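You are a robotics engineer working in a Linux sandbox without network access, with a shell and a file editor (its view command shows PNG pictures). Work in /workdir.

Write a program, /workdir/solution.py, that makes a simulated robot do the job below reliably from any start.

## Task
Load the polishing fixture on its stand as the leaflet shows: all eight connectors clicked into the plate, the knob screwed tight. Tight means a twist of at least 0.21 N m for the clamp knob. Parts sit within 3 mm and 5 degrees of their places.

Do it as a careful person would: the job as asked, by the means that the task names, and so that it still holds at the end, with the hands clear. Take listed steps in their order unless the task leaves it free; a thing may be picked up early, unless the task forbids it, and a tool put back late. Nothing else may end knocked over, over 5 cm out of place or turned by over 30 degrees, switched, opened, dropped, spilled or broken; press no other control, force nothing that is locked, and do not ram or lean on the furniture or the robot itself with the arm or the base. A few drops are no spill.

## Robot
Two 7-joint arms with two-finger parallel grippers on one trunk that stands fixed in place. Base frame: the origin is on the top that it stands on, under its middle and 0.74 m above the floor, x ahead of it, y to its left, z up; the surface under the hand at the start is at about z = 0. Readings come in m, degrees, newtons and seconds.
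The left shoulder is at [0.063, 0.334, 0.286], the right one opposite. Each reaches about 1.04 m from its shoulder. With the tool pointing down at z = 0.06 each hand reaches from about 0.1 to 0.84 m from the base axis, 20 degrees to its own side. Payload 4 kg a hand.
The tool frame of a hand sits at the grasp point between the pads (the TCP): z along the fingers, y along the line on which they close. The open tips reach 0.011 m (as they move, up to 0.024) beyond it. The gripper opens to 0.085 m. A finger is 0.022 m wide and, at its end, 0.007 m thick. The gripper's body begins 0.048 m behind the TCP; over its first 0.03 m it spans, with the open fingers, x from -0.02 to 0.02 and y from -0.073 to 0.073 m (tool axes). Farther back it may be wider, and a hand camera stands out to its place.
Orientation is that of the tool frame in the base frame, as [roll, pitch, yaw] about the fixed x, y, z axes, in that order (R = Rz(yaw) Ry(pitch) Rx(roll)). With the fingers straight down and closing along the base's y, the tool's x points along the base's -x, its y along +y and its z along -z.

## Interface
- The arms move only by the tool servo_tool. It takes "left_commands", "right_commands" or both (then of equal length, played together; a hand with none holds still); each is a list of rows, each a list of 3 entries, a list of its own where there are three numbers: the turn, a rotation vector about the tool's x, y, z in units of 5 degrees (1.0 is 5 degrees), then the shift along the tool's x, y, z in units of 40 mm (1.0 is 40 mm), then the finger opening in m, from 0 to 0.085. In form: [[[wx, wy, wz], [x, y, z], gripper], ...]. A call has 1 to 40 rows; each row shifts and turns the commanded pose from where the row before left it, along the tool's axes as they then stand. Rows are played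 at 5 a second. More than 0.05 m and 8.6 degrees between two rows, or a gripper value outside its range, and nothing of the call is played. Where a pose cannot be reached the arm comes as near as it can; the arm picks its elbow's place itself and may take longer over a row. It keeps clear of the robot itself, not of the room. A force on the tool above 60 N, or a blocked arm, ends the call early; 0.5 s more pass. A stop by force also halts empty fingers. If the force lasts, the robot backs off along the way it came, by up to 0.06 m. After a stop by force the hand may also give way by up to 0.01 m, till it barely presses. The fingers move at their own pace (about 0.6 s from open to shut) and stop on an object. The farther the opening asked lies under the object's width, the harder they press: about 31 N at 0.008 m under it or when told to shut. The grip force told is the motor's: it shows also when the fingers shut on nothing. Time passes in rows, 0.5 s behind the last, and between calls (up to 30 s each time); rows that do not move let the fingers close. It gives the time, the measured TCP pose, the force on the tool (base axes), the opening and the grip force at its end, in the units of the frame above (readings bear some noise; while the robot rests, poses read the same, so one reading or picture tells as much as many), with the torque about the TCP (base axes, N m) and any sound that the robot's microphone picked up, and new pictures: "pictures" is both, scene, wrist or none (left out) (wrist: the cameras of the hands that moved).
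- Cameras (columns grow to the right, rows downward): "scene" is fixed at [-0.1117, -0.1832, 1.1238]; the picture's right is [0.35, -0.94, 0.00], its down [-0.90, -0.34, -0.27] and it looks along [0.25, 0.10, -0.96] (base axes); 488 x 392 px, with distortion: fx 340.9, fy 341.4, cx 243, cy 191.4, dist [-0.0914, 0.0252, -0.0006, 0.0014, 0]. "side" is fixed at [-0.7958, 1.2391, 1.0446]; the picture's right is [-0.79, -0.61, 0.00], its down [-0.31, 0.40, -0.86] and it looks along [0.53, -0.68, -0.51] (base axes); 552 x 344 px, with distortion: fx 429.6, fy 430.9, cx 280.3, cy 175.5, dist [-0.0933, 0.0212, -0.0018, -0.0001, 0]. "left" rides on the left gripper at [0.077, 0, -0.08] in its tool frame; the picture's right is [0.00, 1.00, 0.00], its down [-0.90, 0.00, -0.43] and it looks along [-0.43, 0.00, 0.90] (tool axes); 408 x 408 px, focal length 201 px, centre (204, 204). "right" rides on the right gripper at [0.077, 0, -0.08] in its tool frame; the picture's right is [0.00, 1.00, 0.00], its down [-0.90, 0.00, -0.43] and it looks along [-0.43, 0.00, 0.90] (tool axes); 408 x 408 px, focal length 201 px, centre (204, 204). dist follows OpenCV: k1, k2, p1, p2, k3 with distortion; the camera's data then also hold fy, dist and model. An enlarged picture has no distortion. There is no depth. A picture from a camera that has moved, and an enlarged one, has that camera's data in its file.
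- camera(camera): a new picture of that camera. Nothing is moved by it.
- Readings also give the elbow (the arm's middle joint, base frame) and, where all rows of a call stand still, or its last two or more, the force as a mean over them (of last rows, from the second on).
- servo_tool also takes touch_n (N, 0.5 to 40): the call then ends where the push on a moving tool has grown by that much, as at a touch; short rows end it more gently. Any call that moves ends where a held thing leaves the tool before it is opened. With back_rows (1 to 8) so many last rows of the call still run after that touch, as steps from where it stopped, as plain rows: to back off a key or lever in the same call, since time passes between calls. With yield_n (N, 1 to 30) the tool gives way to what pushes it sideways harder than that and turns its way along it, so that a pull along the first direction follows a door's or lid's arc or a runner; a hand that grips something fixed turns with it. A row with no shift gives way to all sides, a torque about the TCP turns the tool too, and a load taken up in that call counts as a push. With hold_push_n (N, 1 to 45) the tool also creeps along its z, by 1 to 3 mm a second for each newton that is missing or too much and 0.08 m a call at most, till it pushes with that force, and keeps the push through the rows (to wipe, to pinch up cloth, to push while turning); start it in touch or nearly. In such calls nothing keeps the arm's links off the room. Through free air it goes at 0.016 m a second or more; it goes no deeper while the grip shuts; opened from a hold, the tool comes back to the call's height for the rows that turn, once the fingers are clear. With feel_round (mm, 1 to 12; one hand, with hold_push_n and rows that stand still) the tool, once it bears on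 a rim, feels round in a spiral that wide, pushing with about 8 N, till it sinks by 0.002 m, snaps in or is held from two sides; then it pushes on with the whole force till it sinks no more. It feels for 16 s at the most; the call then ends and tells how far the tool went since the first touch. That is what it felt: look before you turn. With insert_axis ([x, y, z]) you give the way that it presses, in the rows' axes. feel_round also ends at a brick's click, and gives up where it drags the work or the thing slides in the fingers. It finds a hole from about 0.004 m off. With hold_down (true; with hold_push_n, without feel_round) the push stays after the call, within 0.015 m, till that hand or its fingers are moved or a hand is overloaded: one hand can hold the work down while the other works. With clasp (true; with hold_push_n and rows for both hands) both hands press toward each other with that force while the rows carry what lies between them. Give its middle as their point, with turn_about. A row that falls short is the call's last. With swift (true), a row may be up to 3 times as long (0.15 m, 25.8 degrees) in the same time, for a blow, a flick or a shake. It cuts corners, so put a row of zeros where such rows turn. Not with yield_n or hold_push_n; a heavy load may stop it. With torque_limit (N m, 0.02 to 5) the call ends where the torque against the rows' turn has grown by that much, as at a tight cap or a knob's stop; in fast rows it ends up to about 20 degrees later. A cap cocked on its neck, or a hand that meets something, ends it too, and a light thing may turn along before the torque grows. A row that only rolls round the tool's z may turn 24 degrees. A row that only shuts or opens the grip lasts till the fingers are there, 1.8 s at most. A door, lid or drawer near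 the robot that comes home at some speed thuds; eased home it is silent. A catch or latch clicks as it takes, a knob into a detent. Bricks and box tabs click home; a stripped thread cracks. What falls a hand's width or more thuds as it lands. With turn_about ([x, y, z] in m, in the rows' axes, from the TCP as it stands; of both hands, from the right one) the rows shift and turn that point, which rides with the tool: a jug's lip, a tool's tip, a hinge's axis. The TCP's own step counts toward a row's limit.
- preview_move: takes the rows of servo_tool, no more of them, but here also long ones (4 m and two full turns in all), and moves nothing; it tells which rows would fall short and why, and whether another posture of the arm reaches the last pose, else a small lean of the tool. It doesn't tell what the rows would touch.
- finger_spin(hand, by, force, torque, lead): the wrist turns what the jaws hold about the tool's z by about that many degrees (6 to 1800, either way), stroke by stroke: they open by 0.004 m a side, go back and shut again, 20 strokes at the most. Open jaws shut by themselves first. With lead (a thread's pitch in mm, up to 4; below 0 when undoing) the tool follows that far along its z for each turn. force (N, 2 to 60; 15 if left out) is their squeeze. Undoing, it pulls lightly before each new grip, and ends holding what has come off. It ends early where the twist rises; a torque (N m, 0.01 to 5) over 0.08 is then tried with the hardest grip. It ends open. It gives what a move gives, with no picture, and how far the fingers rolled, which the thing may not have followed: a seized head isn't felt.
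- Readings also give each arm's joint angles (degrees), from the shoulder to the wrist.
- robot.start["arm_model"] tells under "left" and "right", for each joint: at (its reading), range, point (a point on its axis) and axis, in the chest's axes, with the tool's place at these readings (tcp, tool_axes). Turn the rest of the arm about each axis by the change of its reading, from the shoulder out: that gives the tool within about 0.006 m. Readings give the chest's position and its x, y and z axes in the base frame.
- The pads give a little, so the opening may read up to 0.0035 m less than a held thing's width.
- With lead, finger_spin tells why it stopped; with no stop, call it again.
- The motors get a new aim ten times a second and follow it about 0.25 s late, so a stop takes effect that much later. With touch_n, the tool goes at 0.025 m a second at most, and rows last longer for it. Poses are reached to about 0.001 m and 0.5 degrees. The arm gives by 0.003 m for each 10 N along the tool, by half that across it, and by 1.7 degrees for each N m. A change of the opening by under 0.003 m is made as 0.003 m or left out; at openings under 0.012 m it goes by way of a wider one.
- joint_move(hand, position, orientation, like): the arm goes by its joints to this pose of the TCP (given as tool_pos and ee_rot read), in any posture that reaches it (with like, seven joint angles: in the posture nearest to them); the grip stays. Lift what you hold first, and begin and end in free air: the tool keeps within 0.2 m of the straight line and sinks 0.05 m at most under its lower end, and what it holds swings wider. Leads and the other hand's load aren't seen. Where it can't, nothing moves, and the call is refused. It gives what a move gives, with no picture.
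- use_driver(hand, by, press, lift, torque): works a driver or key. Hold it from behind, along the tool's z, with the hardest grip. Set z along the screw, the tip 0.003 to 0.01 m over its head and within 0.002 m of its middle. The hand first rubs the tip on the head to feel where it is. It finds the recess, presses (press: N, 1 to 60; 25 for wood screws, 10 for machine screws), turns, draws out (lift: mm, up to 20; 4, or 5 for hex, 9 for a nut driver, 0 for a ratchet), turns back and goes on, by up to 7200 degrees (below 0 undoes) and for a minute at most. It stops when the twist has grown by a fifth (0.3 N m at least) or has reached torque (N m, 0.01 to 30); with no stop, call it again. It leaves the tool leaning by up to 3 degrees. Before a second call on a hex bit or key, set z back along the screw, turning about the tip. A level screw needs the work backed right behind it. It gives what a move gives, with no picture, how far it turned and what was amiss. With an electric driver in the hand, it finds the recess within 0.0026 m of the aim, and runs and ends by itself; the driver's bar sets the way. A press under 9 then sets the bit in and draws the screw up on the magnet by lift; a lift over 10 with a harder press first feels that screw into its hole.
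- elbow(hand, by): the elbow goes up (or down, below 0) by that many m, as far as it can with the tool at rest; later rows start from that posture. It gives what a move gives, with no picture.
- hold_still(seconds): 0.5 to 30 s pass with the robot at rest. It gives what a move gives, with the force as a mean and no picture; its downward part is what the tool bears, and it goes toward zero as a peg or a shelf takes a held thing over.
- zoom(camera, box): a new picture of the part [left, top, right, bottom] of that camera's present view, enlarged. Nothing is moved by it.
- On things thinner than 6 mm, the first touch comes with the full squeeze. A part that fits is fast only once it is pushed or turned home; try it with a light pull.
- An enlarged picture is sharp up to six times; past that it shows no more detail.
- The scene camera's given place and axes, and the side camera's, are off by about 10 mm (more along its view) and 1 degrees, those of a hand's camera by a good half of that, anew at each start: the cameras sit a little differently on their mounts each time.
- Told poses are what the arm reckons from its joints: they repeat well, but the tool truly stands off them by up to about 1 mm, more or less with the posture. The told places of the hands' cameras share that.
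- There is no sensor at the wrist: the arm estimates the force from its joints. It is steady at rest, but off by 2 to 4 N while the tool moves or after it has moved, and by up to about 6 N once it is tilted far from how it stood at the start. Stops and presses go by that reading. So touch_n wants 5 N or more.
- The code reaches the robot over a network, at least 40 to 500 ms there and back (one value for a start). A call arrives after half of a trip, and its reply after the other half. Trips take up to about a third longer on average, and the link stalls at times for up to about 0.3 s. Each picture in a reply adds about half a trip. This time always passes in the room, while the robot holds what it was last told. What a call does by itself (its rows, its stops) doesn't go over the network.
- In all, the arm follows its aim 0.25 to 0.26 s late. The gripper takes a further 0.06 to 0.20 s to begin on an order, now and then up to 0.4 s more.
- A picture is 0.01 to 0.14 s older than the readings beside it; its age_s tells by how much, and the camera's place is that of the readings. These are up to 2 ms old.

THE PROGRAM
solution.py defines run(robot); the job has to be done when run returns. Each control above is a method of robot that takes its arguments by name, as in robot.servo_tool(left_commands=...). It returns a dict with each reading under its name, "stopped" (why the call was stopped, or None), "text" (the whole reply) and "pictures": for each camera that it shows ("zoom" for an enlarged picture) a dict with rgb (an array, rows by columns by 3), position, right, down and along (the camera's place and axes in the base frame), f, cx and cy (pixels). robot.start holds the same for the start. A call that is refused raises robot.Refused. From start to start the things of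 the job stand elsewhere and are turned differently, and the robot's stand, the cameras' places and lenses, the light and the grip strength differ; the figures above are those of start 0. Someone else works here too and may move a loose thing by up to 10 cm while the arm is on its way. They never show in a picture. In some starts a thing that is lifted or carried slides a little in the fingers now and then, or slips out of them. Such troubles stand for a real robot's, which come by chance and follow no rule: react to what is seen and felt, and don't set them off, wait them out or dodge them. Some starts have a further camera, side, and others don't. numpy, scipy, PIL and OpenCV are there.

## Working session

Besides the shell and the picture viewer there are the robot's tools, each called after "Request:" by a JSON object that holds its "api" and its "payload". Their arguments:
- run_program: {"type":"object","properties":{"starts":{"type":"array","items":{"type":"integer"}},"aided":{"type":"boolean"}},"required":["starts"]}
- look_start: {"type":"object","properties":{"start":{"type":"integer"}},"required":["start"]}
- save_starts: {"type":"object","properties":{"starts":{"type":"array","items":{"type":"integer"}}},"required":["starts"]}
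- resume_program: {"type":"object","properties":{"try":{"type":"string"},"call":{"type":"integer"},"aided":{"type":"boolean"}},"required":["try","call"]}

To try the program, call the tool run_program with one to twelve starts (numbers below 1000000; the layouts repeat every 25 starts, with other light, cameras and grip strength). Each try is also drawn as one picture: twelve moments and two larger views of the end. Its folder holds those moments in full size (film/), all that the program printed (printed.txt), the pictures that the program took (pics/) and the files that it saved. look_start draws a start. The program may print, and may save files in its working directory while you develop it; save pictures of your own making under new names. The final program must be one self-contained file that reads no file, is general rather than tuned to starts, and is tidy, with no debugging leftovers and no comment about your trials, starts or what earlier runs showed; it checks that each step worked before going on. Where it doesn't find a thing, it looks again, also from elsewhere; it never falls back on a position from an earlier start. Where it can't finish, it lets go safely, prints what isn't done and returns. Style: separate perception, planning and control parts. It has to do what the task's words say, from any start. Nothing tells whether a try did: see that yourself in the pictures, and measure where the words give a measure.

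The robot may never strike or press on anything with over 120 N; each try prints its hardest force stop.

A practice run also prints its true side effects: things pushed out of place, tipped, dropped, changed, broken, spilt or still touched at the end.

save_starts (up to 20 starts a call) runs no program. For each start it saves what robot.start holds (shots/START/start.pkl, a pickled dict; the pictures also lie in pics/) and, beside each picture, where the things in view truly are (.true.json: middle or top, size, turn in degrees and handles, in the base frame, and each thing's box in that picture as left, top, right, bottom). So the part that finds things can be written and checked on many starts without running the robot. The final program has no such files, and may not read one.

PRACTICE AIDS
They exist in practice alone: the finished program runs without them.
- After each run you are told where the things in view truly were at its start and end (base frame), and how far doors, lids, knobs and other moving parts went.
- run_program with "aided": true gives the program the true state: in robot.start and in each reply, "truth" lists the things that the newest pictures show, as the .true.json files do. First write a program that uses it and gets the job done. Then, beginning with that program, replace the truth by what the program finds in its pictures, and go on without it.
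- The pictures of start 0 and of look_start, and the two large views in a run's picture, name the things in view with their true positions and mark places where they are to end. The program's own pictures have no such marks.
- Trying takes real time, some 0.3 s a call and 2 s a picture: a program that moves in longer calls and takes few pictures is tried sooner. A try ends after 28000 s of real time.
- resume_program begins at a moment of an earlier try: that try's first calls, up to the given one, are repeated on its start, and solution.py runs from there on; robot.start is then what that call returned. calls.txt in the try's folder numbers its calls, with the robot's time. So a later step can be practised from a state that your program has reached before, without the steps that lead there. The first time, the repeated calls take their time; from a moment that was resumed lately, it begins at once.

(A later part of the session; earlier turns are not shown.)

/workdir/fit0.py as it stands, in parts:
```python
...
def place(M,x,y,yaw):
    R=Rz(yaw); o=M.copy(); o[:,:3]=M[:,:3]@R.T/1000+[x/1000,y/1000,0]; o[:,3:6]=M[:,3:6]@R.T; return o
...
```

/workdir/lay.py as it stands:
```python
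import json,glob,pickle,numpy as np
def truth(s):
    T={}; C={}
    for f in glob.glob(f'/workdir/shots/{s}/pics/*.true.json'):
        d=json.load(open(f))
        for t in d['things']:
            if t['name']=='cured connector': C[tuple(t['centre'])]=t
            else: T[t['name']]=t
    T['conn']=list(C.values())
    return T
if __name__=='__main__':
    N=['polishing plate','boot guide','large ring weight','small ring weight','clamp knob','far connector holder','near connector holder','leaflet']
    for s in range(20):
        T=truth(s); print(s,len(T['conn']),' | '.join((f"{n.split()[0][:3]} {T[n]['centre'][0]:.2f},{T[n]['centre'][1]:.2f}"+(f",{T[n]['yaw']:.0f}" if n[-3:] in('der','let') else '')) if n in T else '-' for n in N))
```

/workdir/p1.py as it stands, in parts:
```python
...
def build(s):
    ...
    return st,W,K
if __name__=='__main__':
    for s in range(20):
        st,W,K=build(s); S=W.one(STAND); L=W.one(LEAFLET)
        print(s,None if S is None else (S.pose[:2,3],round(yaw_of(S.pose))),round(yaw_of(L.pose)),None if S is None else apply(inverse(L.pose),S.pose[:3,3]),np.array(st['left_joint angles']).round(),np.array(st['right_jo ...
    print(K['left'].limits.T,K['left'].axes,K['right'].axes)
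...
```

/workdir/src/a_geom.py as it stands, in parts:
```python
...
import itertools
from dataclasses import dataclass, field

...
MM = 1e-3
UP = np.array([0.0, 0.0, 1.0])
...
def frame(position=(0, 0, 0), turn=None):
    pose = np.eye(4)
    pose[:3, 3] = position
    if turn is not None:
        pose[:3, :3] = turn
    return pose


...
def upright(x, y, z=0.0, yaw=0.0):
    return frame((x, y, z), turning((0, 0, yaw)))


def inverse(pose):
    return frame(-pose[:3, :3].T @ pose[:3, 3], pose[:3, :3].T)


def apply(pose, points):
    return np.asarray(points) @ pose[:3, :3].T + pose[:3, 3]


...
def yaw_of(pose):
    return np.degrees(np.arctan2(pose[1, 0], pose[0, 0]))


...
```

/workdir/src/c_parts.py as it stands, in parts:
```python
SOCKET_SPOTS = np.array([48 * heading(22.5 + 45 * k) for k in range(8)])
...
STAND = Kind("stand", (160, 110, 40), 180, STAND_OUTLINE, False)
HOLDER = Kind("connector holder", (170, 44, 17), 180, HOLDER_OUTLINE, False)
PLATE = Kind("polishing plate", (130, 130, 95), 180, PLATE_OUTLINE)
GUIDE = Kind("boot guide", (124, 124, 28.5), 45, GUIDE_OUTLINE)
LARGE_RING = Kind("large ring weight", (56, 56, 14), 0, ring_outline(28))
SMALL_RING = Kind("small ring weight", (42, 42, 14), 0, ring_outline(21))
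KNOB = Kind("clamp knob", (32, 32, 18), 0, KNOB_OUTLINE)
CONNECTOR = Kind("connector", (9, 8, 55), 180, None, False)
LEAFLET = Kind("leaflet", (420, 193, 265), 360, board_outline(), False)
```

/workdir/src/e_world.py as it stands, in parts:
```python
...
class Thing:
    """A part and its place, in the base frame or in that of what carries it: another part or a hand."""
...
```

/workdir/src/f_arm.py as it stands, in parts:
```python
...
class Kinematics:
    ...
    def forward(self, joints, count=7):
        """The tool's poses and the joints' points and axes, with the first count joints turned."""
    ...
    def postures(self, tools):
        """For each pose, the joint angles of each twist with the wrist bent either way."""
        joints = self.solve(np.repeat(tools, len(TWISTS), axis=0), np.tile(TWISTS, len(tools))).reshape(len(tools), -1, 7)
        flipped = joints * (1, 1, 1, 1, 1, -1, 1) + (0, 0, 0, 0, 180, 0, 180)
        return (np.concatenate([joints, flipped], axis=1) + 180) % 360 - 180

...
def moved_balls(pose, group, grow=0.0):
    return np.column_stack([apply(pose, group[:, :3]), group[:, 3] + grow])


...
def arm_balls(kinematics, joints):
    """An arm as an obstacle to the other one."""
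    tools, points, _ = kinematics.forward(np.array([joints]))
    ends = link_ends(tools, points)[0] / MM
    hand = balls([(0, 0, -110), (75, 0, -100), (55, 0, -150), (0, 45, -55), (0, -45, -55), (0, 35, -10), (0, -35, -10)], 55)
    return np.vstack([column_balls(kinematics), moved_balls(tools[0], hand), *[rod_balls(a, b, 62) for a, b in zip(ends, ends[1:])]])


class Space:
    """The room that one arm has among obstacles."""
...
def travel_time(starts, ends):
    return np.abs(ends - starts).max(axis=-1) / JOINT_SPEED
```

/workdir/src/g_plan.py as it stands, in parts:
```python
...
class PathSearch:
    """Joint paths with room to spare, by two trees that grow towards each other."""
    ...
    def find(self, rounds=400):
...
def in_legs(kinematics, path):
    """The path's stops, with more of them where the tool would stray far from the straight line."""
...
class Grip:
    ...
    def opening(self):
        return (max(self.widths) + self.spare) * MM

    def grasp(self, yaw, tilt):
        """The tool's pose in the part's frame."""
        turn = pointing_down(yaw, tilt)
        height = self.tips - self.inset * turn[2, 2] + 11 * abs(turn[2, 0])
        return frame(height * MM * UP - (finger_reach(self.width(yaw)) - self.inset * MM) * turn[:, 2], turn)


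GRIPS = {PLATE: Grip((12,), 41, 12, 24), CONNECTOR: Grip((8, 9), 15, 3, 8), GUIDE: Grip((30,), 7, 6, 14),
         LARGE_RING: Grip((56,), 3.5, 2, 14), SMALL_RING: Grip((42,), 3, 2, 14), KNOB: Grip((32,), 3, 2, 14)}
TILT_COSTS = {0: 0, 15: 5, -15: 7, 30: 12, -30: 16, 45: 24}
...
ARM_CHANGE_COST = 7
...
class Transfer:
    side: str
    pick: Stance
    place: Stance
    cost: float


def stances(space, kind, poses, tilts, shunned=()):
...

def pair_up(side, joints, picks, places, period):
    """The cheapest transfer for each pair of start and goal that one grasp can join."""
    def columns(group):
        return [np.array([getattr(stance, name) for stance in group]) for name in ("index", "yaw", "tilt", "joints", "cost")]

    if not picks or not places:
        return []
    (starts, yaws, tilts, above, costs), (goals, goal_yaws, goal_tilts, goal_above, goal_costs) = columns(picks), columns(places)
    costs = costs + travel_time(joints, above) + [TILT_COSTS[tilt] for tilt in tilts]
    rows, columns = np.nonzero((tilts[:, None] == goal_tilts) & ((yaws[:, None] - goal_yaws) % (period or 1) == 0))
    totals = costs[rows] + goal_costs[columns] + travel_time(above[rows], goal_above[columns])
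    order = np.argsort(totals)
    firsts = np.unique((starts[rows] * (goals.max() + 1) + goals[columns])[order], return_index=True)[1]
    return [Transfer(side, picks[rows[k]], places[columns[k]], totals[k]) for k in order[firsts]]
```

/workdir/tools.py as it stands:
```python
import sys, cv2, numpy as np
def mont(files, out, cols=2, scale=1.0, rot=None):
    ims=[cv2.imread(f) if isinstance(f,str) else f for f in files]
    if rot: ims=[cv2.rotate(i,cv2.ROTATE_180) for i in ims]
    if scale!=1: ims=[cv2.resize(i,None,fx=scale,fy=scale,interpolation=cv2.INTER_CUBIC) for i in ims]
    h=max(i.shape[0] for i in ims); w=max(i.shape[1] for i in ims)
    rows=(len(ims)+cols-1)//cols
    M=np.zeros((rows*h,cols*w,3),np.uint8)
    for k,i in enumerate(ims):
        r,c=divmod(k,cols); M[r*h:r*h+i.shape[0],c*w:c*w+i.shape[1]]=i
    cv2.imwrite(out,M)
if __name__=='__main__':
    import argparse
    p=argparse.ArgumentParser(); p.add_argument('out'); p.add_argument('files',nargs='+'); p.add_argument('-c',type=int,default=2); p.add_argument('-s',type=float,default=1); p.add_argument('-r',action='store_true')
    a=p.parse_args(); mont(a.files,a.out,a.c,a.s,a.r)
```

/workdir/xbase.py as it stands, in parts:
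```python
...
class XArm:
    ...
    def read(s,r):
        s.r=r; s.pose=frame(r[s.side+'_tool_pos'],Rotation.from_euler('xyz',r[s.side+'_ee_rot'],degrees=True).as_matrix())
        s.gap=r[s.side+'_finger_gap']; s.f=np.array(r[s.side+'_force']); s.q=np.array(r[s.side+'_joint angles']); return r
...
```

```bash
cd /workdir && cat >> src/g_plan.py <<'EOF'


RESTS = [np.array([swing, -10, 0, 95, 0, 70, 0.0]) for swing in (-55, -85)]


class Planner:
    """Chooses hands, grasps and paths. Of an arm it reads kinematics, joints, gap and shunned postures."""

    def __init__(self, world, arms):
        self.world, self.arms = world, arms

    def other(self, arm):
        return next(other for other in self.arms if other is not arm)

    def space(self, arm, without=None, other_joints=RESTS[0], floor=0.0):
        things = [thing for thing in self.world.things if thing is not without and thing.carrier not in self.arms]
        return Space(arm.kinematics, np.vstack([
            MAST, moved_balls(self.world.partition, PARTITION), arm_balls(self.other(arm).kinematics, other_joints),
            *[moved_balls(thing.pose, BODIES[thing.kind]) for thing in things]]), floor)

    def transfers(self, things, goals, tilts, busy_arm=None):
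        """The best way to take each of the things to each of the goals, cheapest first."""
        kind, found = things[0].kind, []
        for arm in self.arms:
            picks = [replace(stance, index=index) for index, thing in enumerate(things)
                     for stance in stances(self.space(arm, thing), kind, [thing.pose], tilts, arm.shunned)]
            if picks:
                places = stances(self.space(arm, things[0]), kind, goals, {pick.tilt for pick in picks}, arm.shunned)
                for transfer in pair_up(arm, picks, places, kind.period):
                    found.append(replace(transfer, cost=transfer.cost + ARM_CHANGE_COST * (arm is not busy_arm)))
        return sorted(found, key=lambda transfer: transfer.cost)

    def path(self, arm, goal, load=None, floor=0.0):
        """Stops on the way to the goal's joint angles, or None."""
        space = self.space(arm, None, self.other(arm).joints, floor)
        path = PathSearch(space, arm.gap, load, arm.joints, goal).find()
        return path and in_legs(arm.kinematics, path)
EOF
sed -i 's/^from dataclasses import dataclass, field/from dataclasses import dataclass, field, replace/' src/a_geom.py
python3 - <<'EOF'
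import re
p='/workdir/src/g_plan.py'; s=open(p).read()
s=s.replace("    side: str\n    pick","    arm: object\n    pick").replace("def pair_up(side, joints, picks","def pair_up(arm, picks").replace("travel_time(joints, above)","travel_time(arm.joints, above)").replace("Transfer(side,","Transfer(arm,")
open(p,'w').write(s)
EOF
cat > p2.py <<'EOF'
from p1 import *
class A:
    def __init__(s,side,k,q): s.side,s.kinematics,s.joints,s.gap,s.shunned=side,k,np.array(q),.085,[]
    @property
    def pose(s): return s.kinematics.forward(s.joints[None])[0][0]
def sim(s,verbose=True):
    st,W,K=build(s); arms=[A(sd,K[sd],st[sd+'_joint angles']) for sd in K]; P=Planner(W,arms); busy=None; line=''; T=0; t00=time.time()
    S,PL=W.one(STAND),W.one(PLATE); out=[]
    def go(arm,q,load=None):
        nonlocal T
        t0=time.time(); p=P.path(arm,q,load)
        if p is None: arm.joints=q; return 'NOPATH'
        d=sum(travel_time(a,b)+.7 for a,b in zip([arm.joints]+p,p)); T+=d; arm.joints=q
        return f"{len(p)}:{d:.0f}"+(f"({time.time()-t0:.0f}s)" if time.time()-t0>1 else '')
    def move(things,goals,tilts=TILT_COSTS):
        nonlocal busy
        t0=time.time(); tr=P.transfers(things,goals,list(tilts),busy); dt=time.time()-t0
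        if not tr: out.append(f"{things[0].kind.name[:5]} NONE"); things[0].put(goals[0],PL if things[0] is not PL else S); return 0
        t=tr[0]; arm=t.arm; th=things[t.pick.index]; r=''
        if arm is not busy:
            o=P.other(arm); r='park '+go(o,RESTS[0].copy())+' '; busy=arm
        arm.gap=GRIPS[th.kind].opening(); r+=go(arm,t.pick.joints); g=GRIPS[th.kind].grasp(t.pick.yaw,t.pick.tilt); th.place,th.carrier=inverse(g),arm
        r+=' '+go(arm,t.place.joints,(th.kind,th.place)); th.put(goals[t.place.index],PL if th is not PL else S)
        out.append(f"{th.kind.name[:5]} {arm.side[0]} y{t.pick.yaw} t{t.pick.tilt} c{t.pick.cost:.0f}+{t.place.cost:.0f}={t.cost:.0f} [{dt:.1f}s] {r}")
        return t.place.index
    move([PL],[S.pose@upright(0,0,.03)])
    L=W.one(LEAFLET).pose; far=lambda p:apply(inverse(L),p[:3,3])[1]
    socks=sorted([PL.pose@frame((sp+3*UP)*MM) for sp in SOCKET_SPOTS],key=lambda p:-(p[:3,3]-S.pose[:3,3])@(S.pose[:3,1]*np.sign(S.pose[:3,1]@L[:3,1])))
    for H,gs in zip(sorted(W.all(HOLDER),key=lambda h:-far(h.pose)),(socks[:4],socks[4:])):
        while gs: gs.pop(move(W.on(H),gs))
    for k,z in((GUIDE,28),(LARGE_RING,56.5),(SMALL_RING,70.5),(KNOB,92)): move([W.one(k)],[PL.pose@upright(0,0,z*MM)],(0,) if k is KNOB else TILT_COSTS)
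    print('==',s,'travel',round(T),'cpu',round(time.time()-t00)); print('\n'.join('  '+o for o in out if verbose or 'NO' in o or ' t0' not in o or 's)' in o))
if __name__=='__main__':
    for s in eval(sys.argv[1]): sim(s,len(sys.argv)>2)
EOF
python3 p2.py "[0,2]" v
```

```text
== 0 travel 97 cpu 6
  polis r y105 t0 c0+0=14 [0.8s] park 1:8 1:4 1:4
  conne r y180 t0 c1+0=7 [0.6s] 1:6 1:2
  conne r y180 t0 c1+0=5 [0.5s] 1:3 1:2
  conne r y90 t-15 c4+1=16 [0.3s] 1:4 1:2
  conne r y90 t0 c1+9=13 [0.1s] 1:3 1:2
  conne r y180 t-15 c0+2=14 [0.6s] 1:4 1:2
  conne r y180 t-15 c0+4=14 [0.4s] 1:2 1:3
  conne r y90 t-15 c4+3=21 [0.3s] 1:3 1:6
  conne r y90 t-15 c2+4=23 [0.1s] 1:6 1:6
  boot  r y120 t30 c0+5=24 [0.6s] 2:5 1:4
  large r y165 t15 c1+1=14 [0.7s] 1:5 1:4
  small r y15 t30 c1+0=17 [0.7s] 1:3 1:2
  clamp r y285 t0 c1+0=4 [0.2s] 1:2 1:2
== 2 travel 151 cpu 12
  polis l y30 t0 c0+0=11 [0.6s] park 1:8 1:3 2:3
  conne r y0 t0 c0+3=15 [0.4s] park 2:8 1:2 1:3
  conne r y270 t0 c0+3=10 [0.3s] 1:3 1:6
  conne r y90 t-15 c4+4=19 [0.2s] 1:3 1:3
  conne r y0 t-30 c0+3=24 [0.1s] 1:3 1:3
  conne r y0 t-15 c0+4=15 [0.3s] 1:4 1:2
  conne l y270 t15 c4+9=40 [0.2s] park 1:3 3:9 3:12(3s)
  conne r y180 t45 c2+3=50 [0.2s] park 4:12 4:11 1:7
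  conne NONE
  boot  r y150 t15 c0+3=19 [0.8s] 2:8 4:16(4s)
  large r y255 t15 c0+0=9 [0.5s] 1:3 1:2
  small r y285 t15 c0+0=11 [0.5s] 1:4 1:4
  clamp r y135 t0 c1+1=10 [0.2s] 1:6 1:3
```

```bash
cd /workdir && (python3 p2.py "range(1,10)" > v/o1.txt & python3 p2.py "range(10,20)" > v/o2.txt; wait); cat v/o1.txt v/o2.txt | awk '/==/{print; next} /NO/{print; next} {match($0,/=[0-9]+/); c=substr($0,RSTART+1,RLENGTH-1)+0; if(c>30 || $0 ~ /s\)/) print}'
```

```text
== 1 travel 125 cpu 14
== 2 travel 151 cpu 20
  conne l y270 t15 c4+9=40 [0.3s] park 1:3 3:9 3:12(4s)
  conne r y180 t45 c2+3=50 [0.2s] park 4:12 4:11 1:7
  conne NONE
  boot  r y150 t15 c0+3=19 [2.1s] 2:8 4:16(5s)
== 3 travel 101 cpu 12
== 4 travel 126 cpu 14
  conne l y0 t-15 c2+4=31 [0.1s] park 2:10 2:8 2:6
== 5 travel 105 cpu 23
  conne r y270 t15 c2+5=21 [0.1s] 1:3 NOPATH
  conne l y180 t-30 c11+2=32 [0.3s] 1:2 1:3
  conne NONE
  conne NONE
== 6 travel 97 cpu 13
== 7 travel 113 cpu 24
  conne r y270 t15 c2+5=21 [0.1s] 1:2 NOPATH
  conne r y180 t30 c3+3=31 [0.4s] 1:7 2:8
  conne NONE
  conne NONE
  clamp NONE
== 8 travel 132 cpu 10
  conne r y0 t-30 c2+1=34 [0.1s] park 2:9 2:6 1:4
== 9 travel 125 cpu 7
  clamp NONE
== 10 travel 141 cpu 15
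  conne l y270 t-15 c4+0=32 [0.3s] park 2:9 2:8 3:10
  conne l y270 t-15 c6+4=32 [0.1s] 3:10 3:10(1s)
  conne NONE
== 11 travel 99 cpu 12
== 12 travel 108 cpu 11
== 13 travel 117 cpu 15
  conne l y180 t45 c9+2=52 [0.4s] park 2:7 3:11 1:1
  conne NONE
== 14 travel 92 cpu 15
  polis r y300 t15 c0+0=17 [1.7s] park NOPATH 1:4 1:2
  conne r y180 t45 c2+3=43 [0.3s] 3:10 2:8
  conne NONE
  conne NONE
  boot  r y60 t-15 c1+3=21 [1.0s] 3:12 2:6(1s)
== 15 travel 98 cpu 12
  conne r y90 t-30 c1+8=32 [0.1s] 1:4 1:4
== 16 travel 137 cpu 12
  conne r y180 t15 c1+5=23 [0.4s] 1:5 2:11(2s)
  conne l y0 t15 c7+4=36 [0.1s] park 3:10 3:8 3:9
  conne NONE
== 17 travel 103 cpu 12
  conne l y180 t30 c7+3=37 [0.2s] park 2:5 2:8 1:2
== 18 travel 143 cpu 10
  conne l y0 t15 c11+3=39 [0.3s] park 2:7 2:7 3:9
  conne l y180 t-15 c12+5=32 [0.1s] 1:2 2:9
== 19 travel 97 cpu 13
```

```bash
cd /workdir && cat > p3.py <<'EOF'
from p2 import *
def table(s):
    st,W,K=build(s); arms=[A(sd,K[sd],st[sd+'_joint angles']) for sd in K]; P=Planner(W,arms)
    S,PL=W.one(STAND),W.one(PLATE); PL.put(S.pose@upright(0,0,.03),S)
    def desc(th):
        o=''
        for arm in arms:
            ss=stances(P.space(arm,th),CONNECTOR,[th.pose],list(TILT_COSTS)); d={}
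            for x in ss: d[x.yaw%180,x.tilt]=min(d.get((x.yaw%180,x.tilt),99),x.cost)
            o+=f" {arm.side[0]}: "+'|'.join(' '.join(f"{d[y,t]:2.0f}" if (y,t) in d else ' .' for t in (-30,-15,0,15,30,45)) for y in(0,90))
        return o
    print('==',s)
    for c in W.all(CONNECTOR): print('H',c.pose[:2,3],desc(c))
    for sp in SOCKET_SPOTS:
        t=Thing(CONNECTOR,frame((sp+3*UP)*MM),PL); print('e',t.pose[:2,3],desc(t))
    new=[Thing(CONNECTOR,frame((sp+3*UP)*MM),PL) for sp in SOCKET_SPOTS]; W.things+=new
    for t in new: print('f',t.pose[:2,3],desc(t))
for s in eval(sys.argv[1]): table(s)
EOF
python3 p3.py "[5,13,14]"
```

```text
== 5
H [ 0.29 -0.34]  l:  .  0  .  0  0  4| .  6  .  6  .  . r:  .  3  .  3  0  4| .  .  .  5  .  .
H [ 0.28 -0.39]  l:  5  2  .  2  5  7| .  .  .  .  .  . r:  5  4  .  4  5  6| 5  4  .  5  2  5
H [ 0.28 -0.43]  l:  5  .  .  .  5  7| .  .  .  .  .  . r:  5  1  .  1  5  6| 0  4  .  5  1  1
H [ 0.27 -0.47]  l:  .  .  .  .  6  7| .  .  .  .  .  . r:  0  0  3  0  0  0| 0  4 12  5  1  1
H [ 0.18 -0.33]  l:  .  1 14  .  1  .| .  . 16  .  .  . r:  .  .  .  .  .  .| 4  .  .  .  3 12
H [ 0.17 -0.37]  l: 11  .  .  . 12  7| .  .  .  .  .  . r:  .  .  .  .  .  8| 7  .  .  .  4 11
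H [ 0.16 -0.41]  l:  .  .  .  .  .  .| .  .  .  .  .  . r:  .  .  .  .  .  7| 9  .  .  .  3  6
H [ 0.15 -0.45]  l:  .  .  .  .  .  .| .  .  .  .  .  . r:  0  .  .  .  1  1|12  .  .  .  1  3
e [ 0.24 -0.16]  l:  1  1  0  1  1  0| 0  2  .  2  0  0 r:  0  0  2  0  0  0| .  .  .  .  .  .
e [ 0.21 -0.18]  l:  1  3  .  3  1  1| 3  0  0  0  3  0 r:  0  2  .  3  1  1| .  .  .  .  .  .
e [ 0.21 -0.22]  l:  .  3  .  4  .  .| .  .  0  8  .  . r:  .  .  .  .  .  .| .  .  .  .  .  .
e [ 0.24 -0.24]  l:  .  3  0  4  .  .| .  .  .  8  .  . r:  .  .  .  .  .  .| .  .  .  .  .  .
e [ 0.27 -0.24]  l:  .  5  0  6  .  .| .  3  .  3  2  . r:  .  .  .  .  .  4| .  2  .  3  1  .
e [ 0.3  -0.22]  l:  .  4  .  5  .  .| .  .  0  0  2  . r:  7  8  .  8  7  2| .  .  1  1  1  .
e [ 0.3  -0.18]  l:  1  2  .  2  1  0| . 12  0  0  0  . r:  0  2  .  2  0  0| . 12  1  0  1  .
e [ 0.27 -0.16]  l:  1  0  0  0  1  0|11  2  .  2  0  . r:  0  0  1  0  0  0|11  2  .  3  1  .
f [ 0.24 -0.16]  l:  2  4  8  4  2  2| .  .  .  .  .  . r:  1  4 11  4  2  2| .  .  .  .  .  .
f [ 0.21 -0.18]  l:  .  .  .  .  .  .| 5  4  8  4  5  1 r:  .  .  .  .  .  .| .  .  .  .  .  .
f [ 0.21 -0.22]  l:  .  .  .  .  .  .| .  .  8 12  .  . r:  .  .  .  .  .  .| .  .  .  .  .  .
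f [ 0.24 -0.24]  l:  .  6  8  7  .  .| .  .  .  .  .  . r:  .  .  .  .  .  .| .  .  .  .  .  .
f [ 0.27 -0.24]  l:  .  9  8 10  .  .| .  .  .  .  .  . r:  .  .  .  .  .  5| .  .  .  .  .  .
f [ 0.3  -0.22]  l:  .  .  .  .  .  .| .  .  8  4  3  . r:  .  .  .  .  .  .| .  . 10  5  3  .
f [ 0.3  -0.18]  l:  .  .  .  .  .  .| . 12  8  4  2  . r:  .  .  .  .  .  .| . 12  9  4  2  .
f [ 0.27 -0.16]  l:  2  4  8  4  2  2| .  .  .  .  .  . r:  1  4  9  4  2  2| .  .  .  .  .  .
== 13
H [ 0.25 -0.04]  l:  .  0  0  1  6  .| 0  4  8  4  0  4 r:  .  0  1  0  0  6| 1  4  9  4  1  .
H [ 0.27 -0.08]  l:  5  0  0  1  6  .| 0  4  8  4  0  . r:  5  0  1  0  5  6| .  4  9  5  1  .
H [ 0.29 -0.11]  l:  6  0  0  1  6  9| 0  4  8  4  0  . r:  5  0  1  0  5  6| .  .  9  5  1  .
H [ 0.32 -0.15]  l:  .  0  0  1  6  8| 0  4  8  4  0  . r:  2  0  1  0  2  6| .  .  9  5  .  .
H [0.09 0.05]  l:  .  .  .  .  .  .| .  . 10  4  .  . r:  .  .  .  .  .  .| .  .  9  4  .  .
H [0.11 0.01]  l:  .  .  .  .  .  7| 4  4  9  4  0  7 r:  .  .  .  .  .  .| 4  4  9  4  0  6
H [ 0.12 -0.03]  l:  5  0  5  1  6  9| 0  4  9  4  0  0 r:  .  .  5  .  .  .| 0  4  9  4  1  0
H [ 0.13 -0.07]  l:  0  0  0  1  1 12| 5  4  8  4  0  5 r:  .  0  1  1  6  .| 8  4 10  4  1  5
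e [0.19 0.14]  l:  .  .  .  .  .  .| .  .  .  .  .  . r:  1  0  0  1  3  .| 0  2  .  2  0  0
e [0.16 0.12]  l:  .  .  .  .  .  .| .  .  6  .  . 12 r:  .  2  .  3  .  .| 0  0  0  0  0  1
e [0.16 0.08]  l:  0  2  .  3  1  1| 8  3  1  3  3  . r:  4  3  .  3  4  .| 6  0  0  0  1  .
e [0.19 0.06]  l:  0  0  1  1  1  1| .  3  .  3  0  . r:  4  1  0  1  4  .| .  2  .  2  0  .
e [0.22 0.06]  l:  0  0  1  0  1  1| 0  2  .  2  0  . r:  1  1  0  1  1  .| 0  2  .  2  0  .
e [0.25 0.08]  l:  0  2  .  3  0  0| 0  0  1  0  0  . r:  1  3  .  3  1  4| 0  0  0  0  0  .
e [0.25 0.12]  l:  .  .  .  .  .  .| 0  0  1  0  0  . r:  0  2  .  3  1  .| 0  0  0  0  0  .
e [0.22 0.14]  l:  .  .  3  .  .  .| 0  2  .  3  0  . r:  1  0  0  1  3  .| 0  2  .  2  0  .
f [0.19 0.14]  l:  .  .  .  .  .  .| .  .  .  .  .  . r:  3  4  8  5  5  .| .  .  .  .  .  .
f [0.16 0.12]  l:  .  .  .  .  .  .| .  . 14  .  . 13 r:  .  .  .  .  .  .| 1  4  8  4  1  3
f [0.16 0.08]  l:  .  .  .  .  .  .| 8  6  9  6  5  . r:  .  .  .  .  .  .| 6  4  8  4  2  .
f [0.19 0.06]  l:  1  4  9  5  2  2| .  .  .  .  .  . r:  6  5  8  5  6  .| .  .  .  .  .  .
f [0.22 0.06]  l:  1  4  9  4  2  2| .  .  .  .  .  . r:  3  5  8  5  3  .| .  .  .  .  .  .
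f [0.25 0.08]  l:  .  .  .  .  .  .| 1  4  9  4  2  . r:  .  .  .  .  .  .| 1  4  8  4  1  .
f [0.25 0.12]  l:  .  .  .  .  .  .| 1  4  9  4  2  . r:  .  .  .  .  .  .| 1  4  8  4  1  .
f [0.22 0.14]  l:  .  . 11  .  .  .| .  .  .  .  .  . r:  3  4  8  5  4  .| .  .  .  .  .  .
== 14
H [ 0.4  -0.35]  l:  .  .  .  .  .  .| .  .  .  .  .  . r:  1  0  1  0  1  1| 0  4  9  4  1  0
H [ 0.43 -0.38]  l:  .  .  .  .  .  .| .  .  .  .  .  . r:  5  0  0  0  5  7| 0  4  9  4  1  0
H [ 0.45 -0.41]  l:  .  .  .  .  .  .| .  .  .  .  .  . r:  5  0  0  0  5  7| 0  4  8  4  1  0
H [ 0.48 -0.45]  l:  .  .  .  .  .  .| .  .  .  .  .  . r:  0  0  0  0  0  1| 0  4  8  4  0  0
H [ 0.3  -0.41]  l:  .  .  .  .  .  .| .  .  .  .  .  . r:  .  0  3  1  5  7|10  4 12  4  1  5
H [ 0.32 -0.44]  l:  .  .  .  .  .  .| .  .  .  .  .  . r:  5  0  1  1  5  7| .  4  9  4  1  1
H [ 0.33 -0.48]  l:  .  .  .  .  .  .| .  .  .  .  .  . r:  5  0  1  1  5  7| 7  4  9  4  1  0
H [ 0.35 -0.52]  l:  .  .  .  .  .  .| .  .  .  .  .  . r:  0  0  1  0  0  0| 0  4  9  4  0  0
e [ 0.21 -0.23]  l:  .  .  .  .  .  .| .  .  .  .  .  . r:  .  .  .  .  .  1| .  .  .  .  .  .
e [ 0.21 -0.26]  l:  .  .  .  .  .  .| .  .  .  .  .  . r:  .  .  .  .  .  .| .  .  .  .  .  .
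e [ 0.23 -0.29]  l:  .  .  .  .  .  .| .  .  .  .  .  . r:  0  9  .  9  1  0| .  .  .  .  .  .
e [ 0.27 -0.29]  l:  .  .  .  .  .  .| .  .  .  .  .  . r:  0  0  .  1  0  0| .  .  .  .  .  .
e [ 0.3  -0.26]  l:  .  .  .  .  .  .| .  .  .  .  .  . r:  0  0  3  0  0  0| 0  2  .  3  1  1
e [ 0.3  -0.23]  l:  .  .  .  .  .  .| .  .  .  .  .  . r:  0  2  .  2  0  0| 0  0  1  1  1  .
e [ 0.27 -0.2 ]  l:  .  .  .  .  .  .| .  .  .  .  .  . r:  1  7  .  7  1  0| 0  0  3  2  1  .
e [ 0.23 -0.2 ]  l:  .  .  .  .  .  .| .  .  .  .  .  . r:  3  .  .  .  3  0| 0  2  .  4  2  2
f [ 0.21 -0.23]  l:  .  .  .  .  .  .| .  .  .  .  .  . r:  .  .  .  .  .  3| .  .  .  .  .  .
f [ 0.21 -0.26]  l:  .  .  .  .  .  .| .  .  .  .  .  . r:  .  .  .  .  .  .| .  .  .  .  .  .
f [ 0.23 -0.29]  l:  .  .  .  .  .  .| .  .  .  .  .  . r:  .  .  .  .  .  .| .  .  .  .  .  .
f [ 0.27 -0.29]  l:  .  .  .  .  .  .| .  .  .  .  .  . r:  1  4  .  4  2  2| .  .  .  .  .  .
f [ 0.3  -0.26]  l:  .  .  .  .  .  .| .  .  .  .  .  . r:  1  4 11  4  2  2| .  .  .  .  .  .
f [ 0.3  -0.23]  l:  .  .  .  .  .  .| .  .  .  .  .  . r:  .  .  .  .  .  .| 1  4 10  5  2  .
f [ 0.27 -0.2 ]  l:  .  .  .  .  .  .| .  .  .  .  .  . r:  .  .  .  .  .  .| 1  4 11  5  3  .
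f [ 0.23 -0.2 ]  l:  .  .  .  .  .  .| .  .  .  .  .  . r:  5  .  .  .  5  1| .  .  .  .  .  .
```

```bash
cd /workdir && ls shots/14/pics shots/2/pics && python3 -c "
from tools import mont
import glob,cv2
ims=[cv2.imread(f) for s in (14,2) for f in sorted(glob.glob(f'shots/{s}/pics/*s*e.png'))]
mont(ims,'v/a.png',2,1.6)
" && python3 -c "
from p1 import *
for s in (2,14,5,7):
    st,W,K=build(s); print(s,W.partition[:2,3],yaw_of(W.partition),apply(inverse(W.partition),K['left'].shoulder),W.mat.round(2).tolist())
"
```

```text
shots/14/pics:
000_left.json
000_left.png
000_left.true.json
000_right.json
000_right.png
000_right.true.json
000_scene.json
000_scene.png
000_scene.true.json
000_side.json
000_side.png
000_side.true.json

shots/2/pics:
000_left.json
000_left.png
000_left.true.json
000_right.json
000_right.png
000_right.true.json
000_scene.json
000_scene.png
000_scene.true.json
000_side.json
000_side.png
000_side.true.json
2 [0.58 0.08] -44.99999868650213 [-0.55 -0.19  0.29] [[0.99, -0.34], [0.97, -0.31], [0.32, 0.34], [0.18, 0.44], [-0.04, 0.31], [-0.29, 0.05], [-0.32, -0.06], [-0.32, -0.14], [-0.0, -0.47], [0.32, -0.64], [0.62, -0.71]]
14 [0.44 0.11] -31.71134615112248 [-0.44 -0.01  0.29] [[0.99, -0.34], [0.96, -0.3], [0.74, -0.08], [0.12, 0.31], [-0.02, 0.32], [-0.4, -0.05], [-0.4, -0.07], [0.19, -0.66], [0.58, -0.75]]
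5 [ 0.68 -0.16] -98.13010651630239 [-0.4  -0.69  0.29] [[0.71, 0.22], [0.36, 0.38], [0.16, 0.4], [-0.0, 0.32], [-0.08, 0.19], [-0.08, -0.68], [0.04, -0.78], [0.34, -0.79], [0.47, -0.71], [0.64, -0.46], [0.72, 0.1]]
7 [ 0.71 -0.24] -90.0 [-0.58 -0.66  0.29] [[0.49, 0.31], [0.17, 0.36], [-0.08, 0.18], [-0.08, -0.79], [0.57, -0.78], [0.71, -0.74], [0.71, 0.05]]
```

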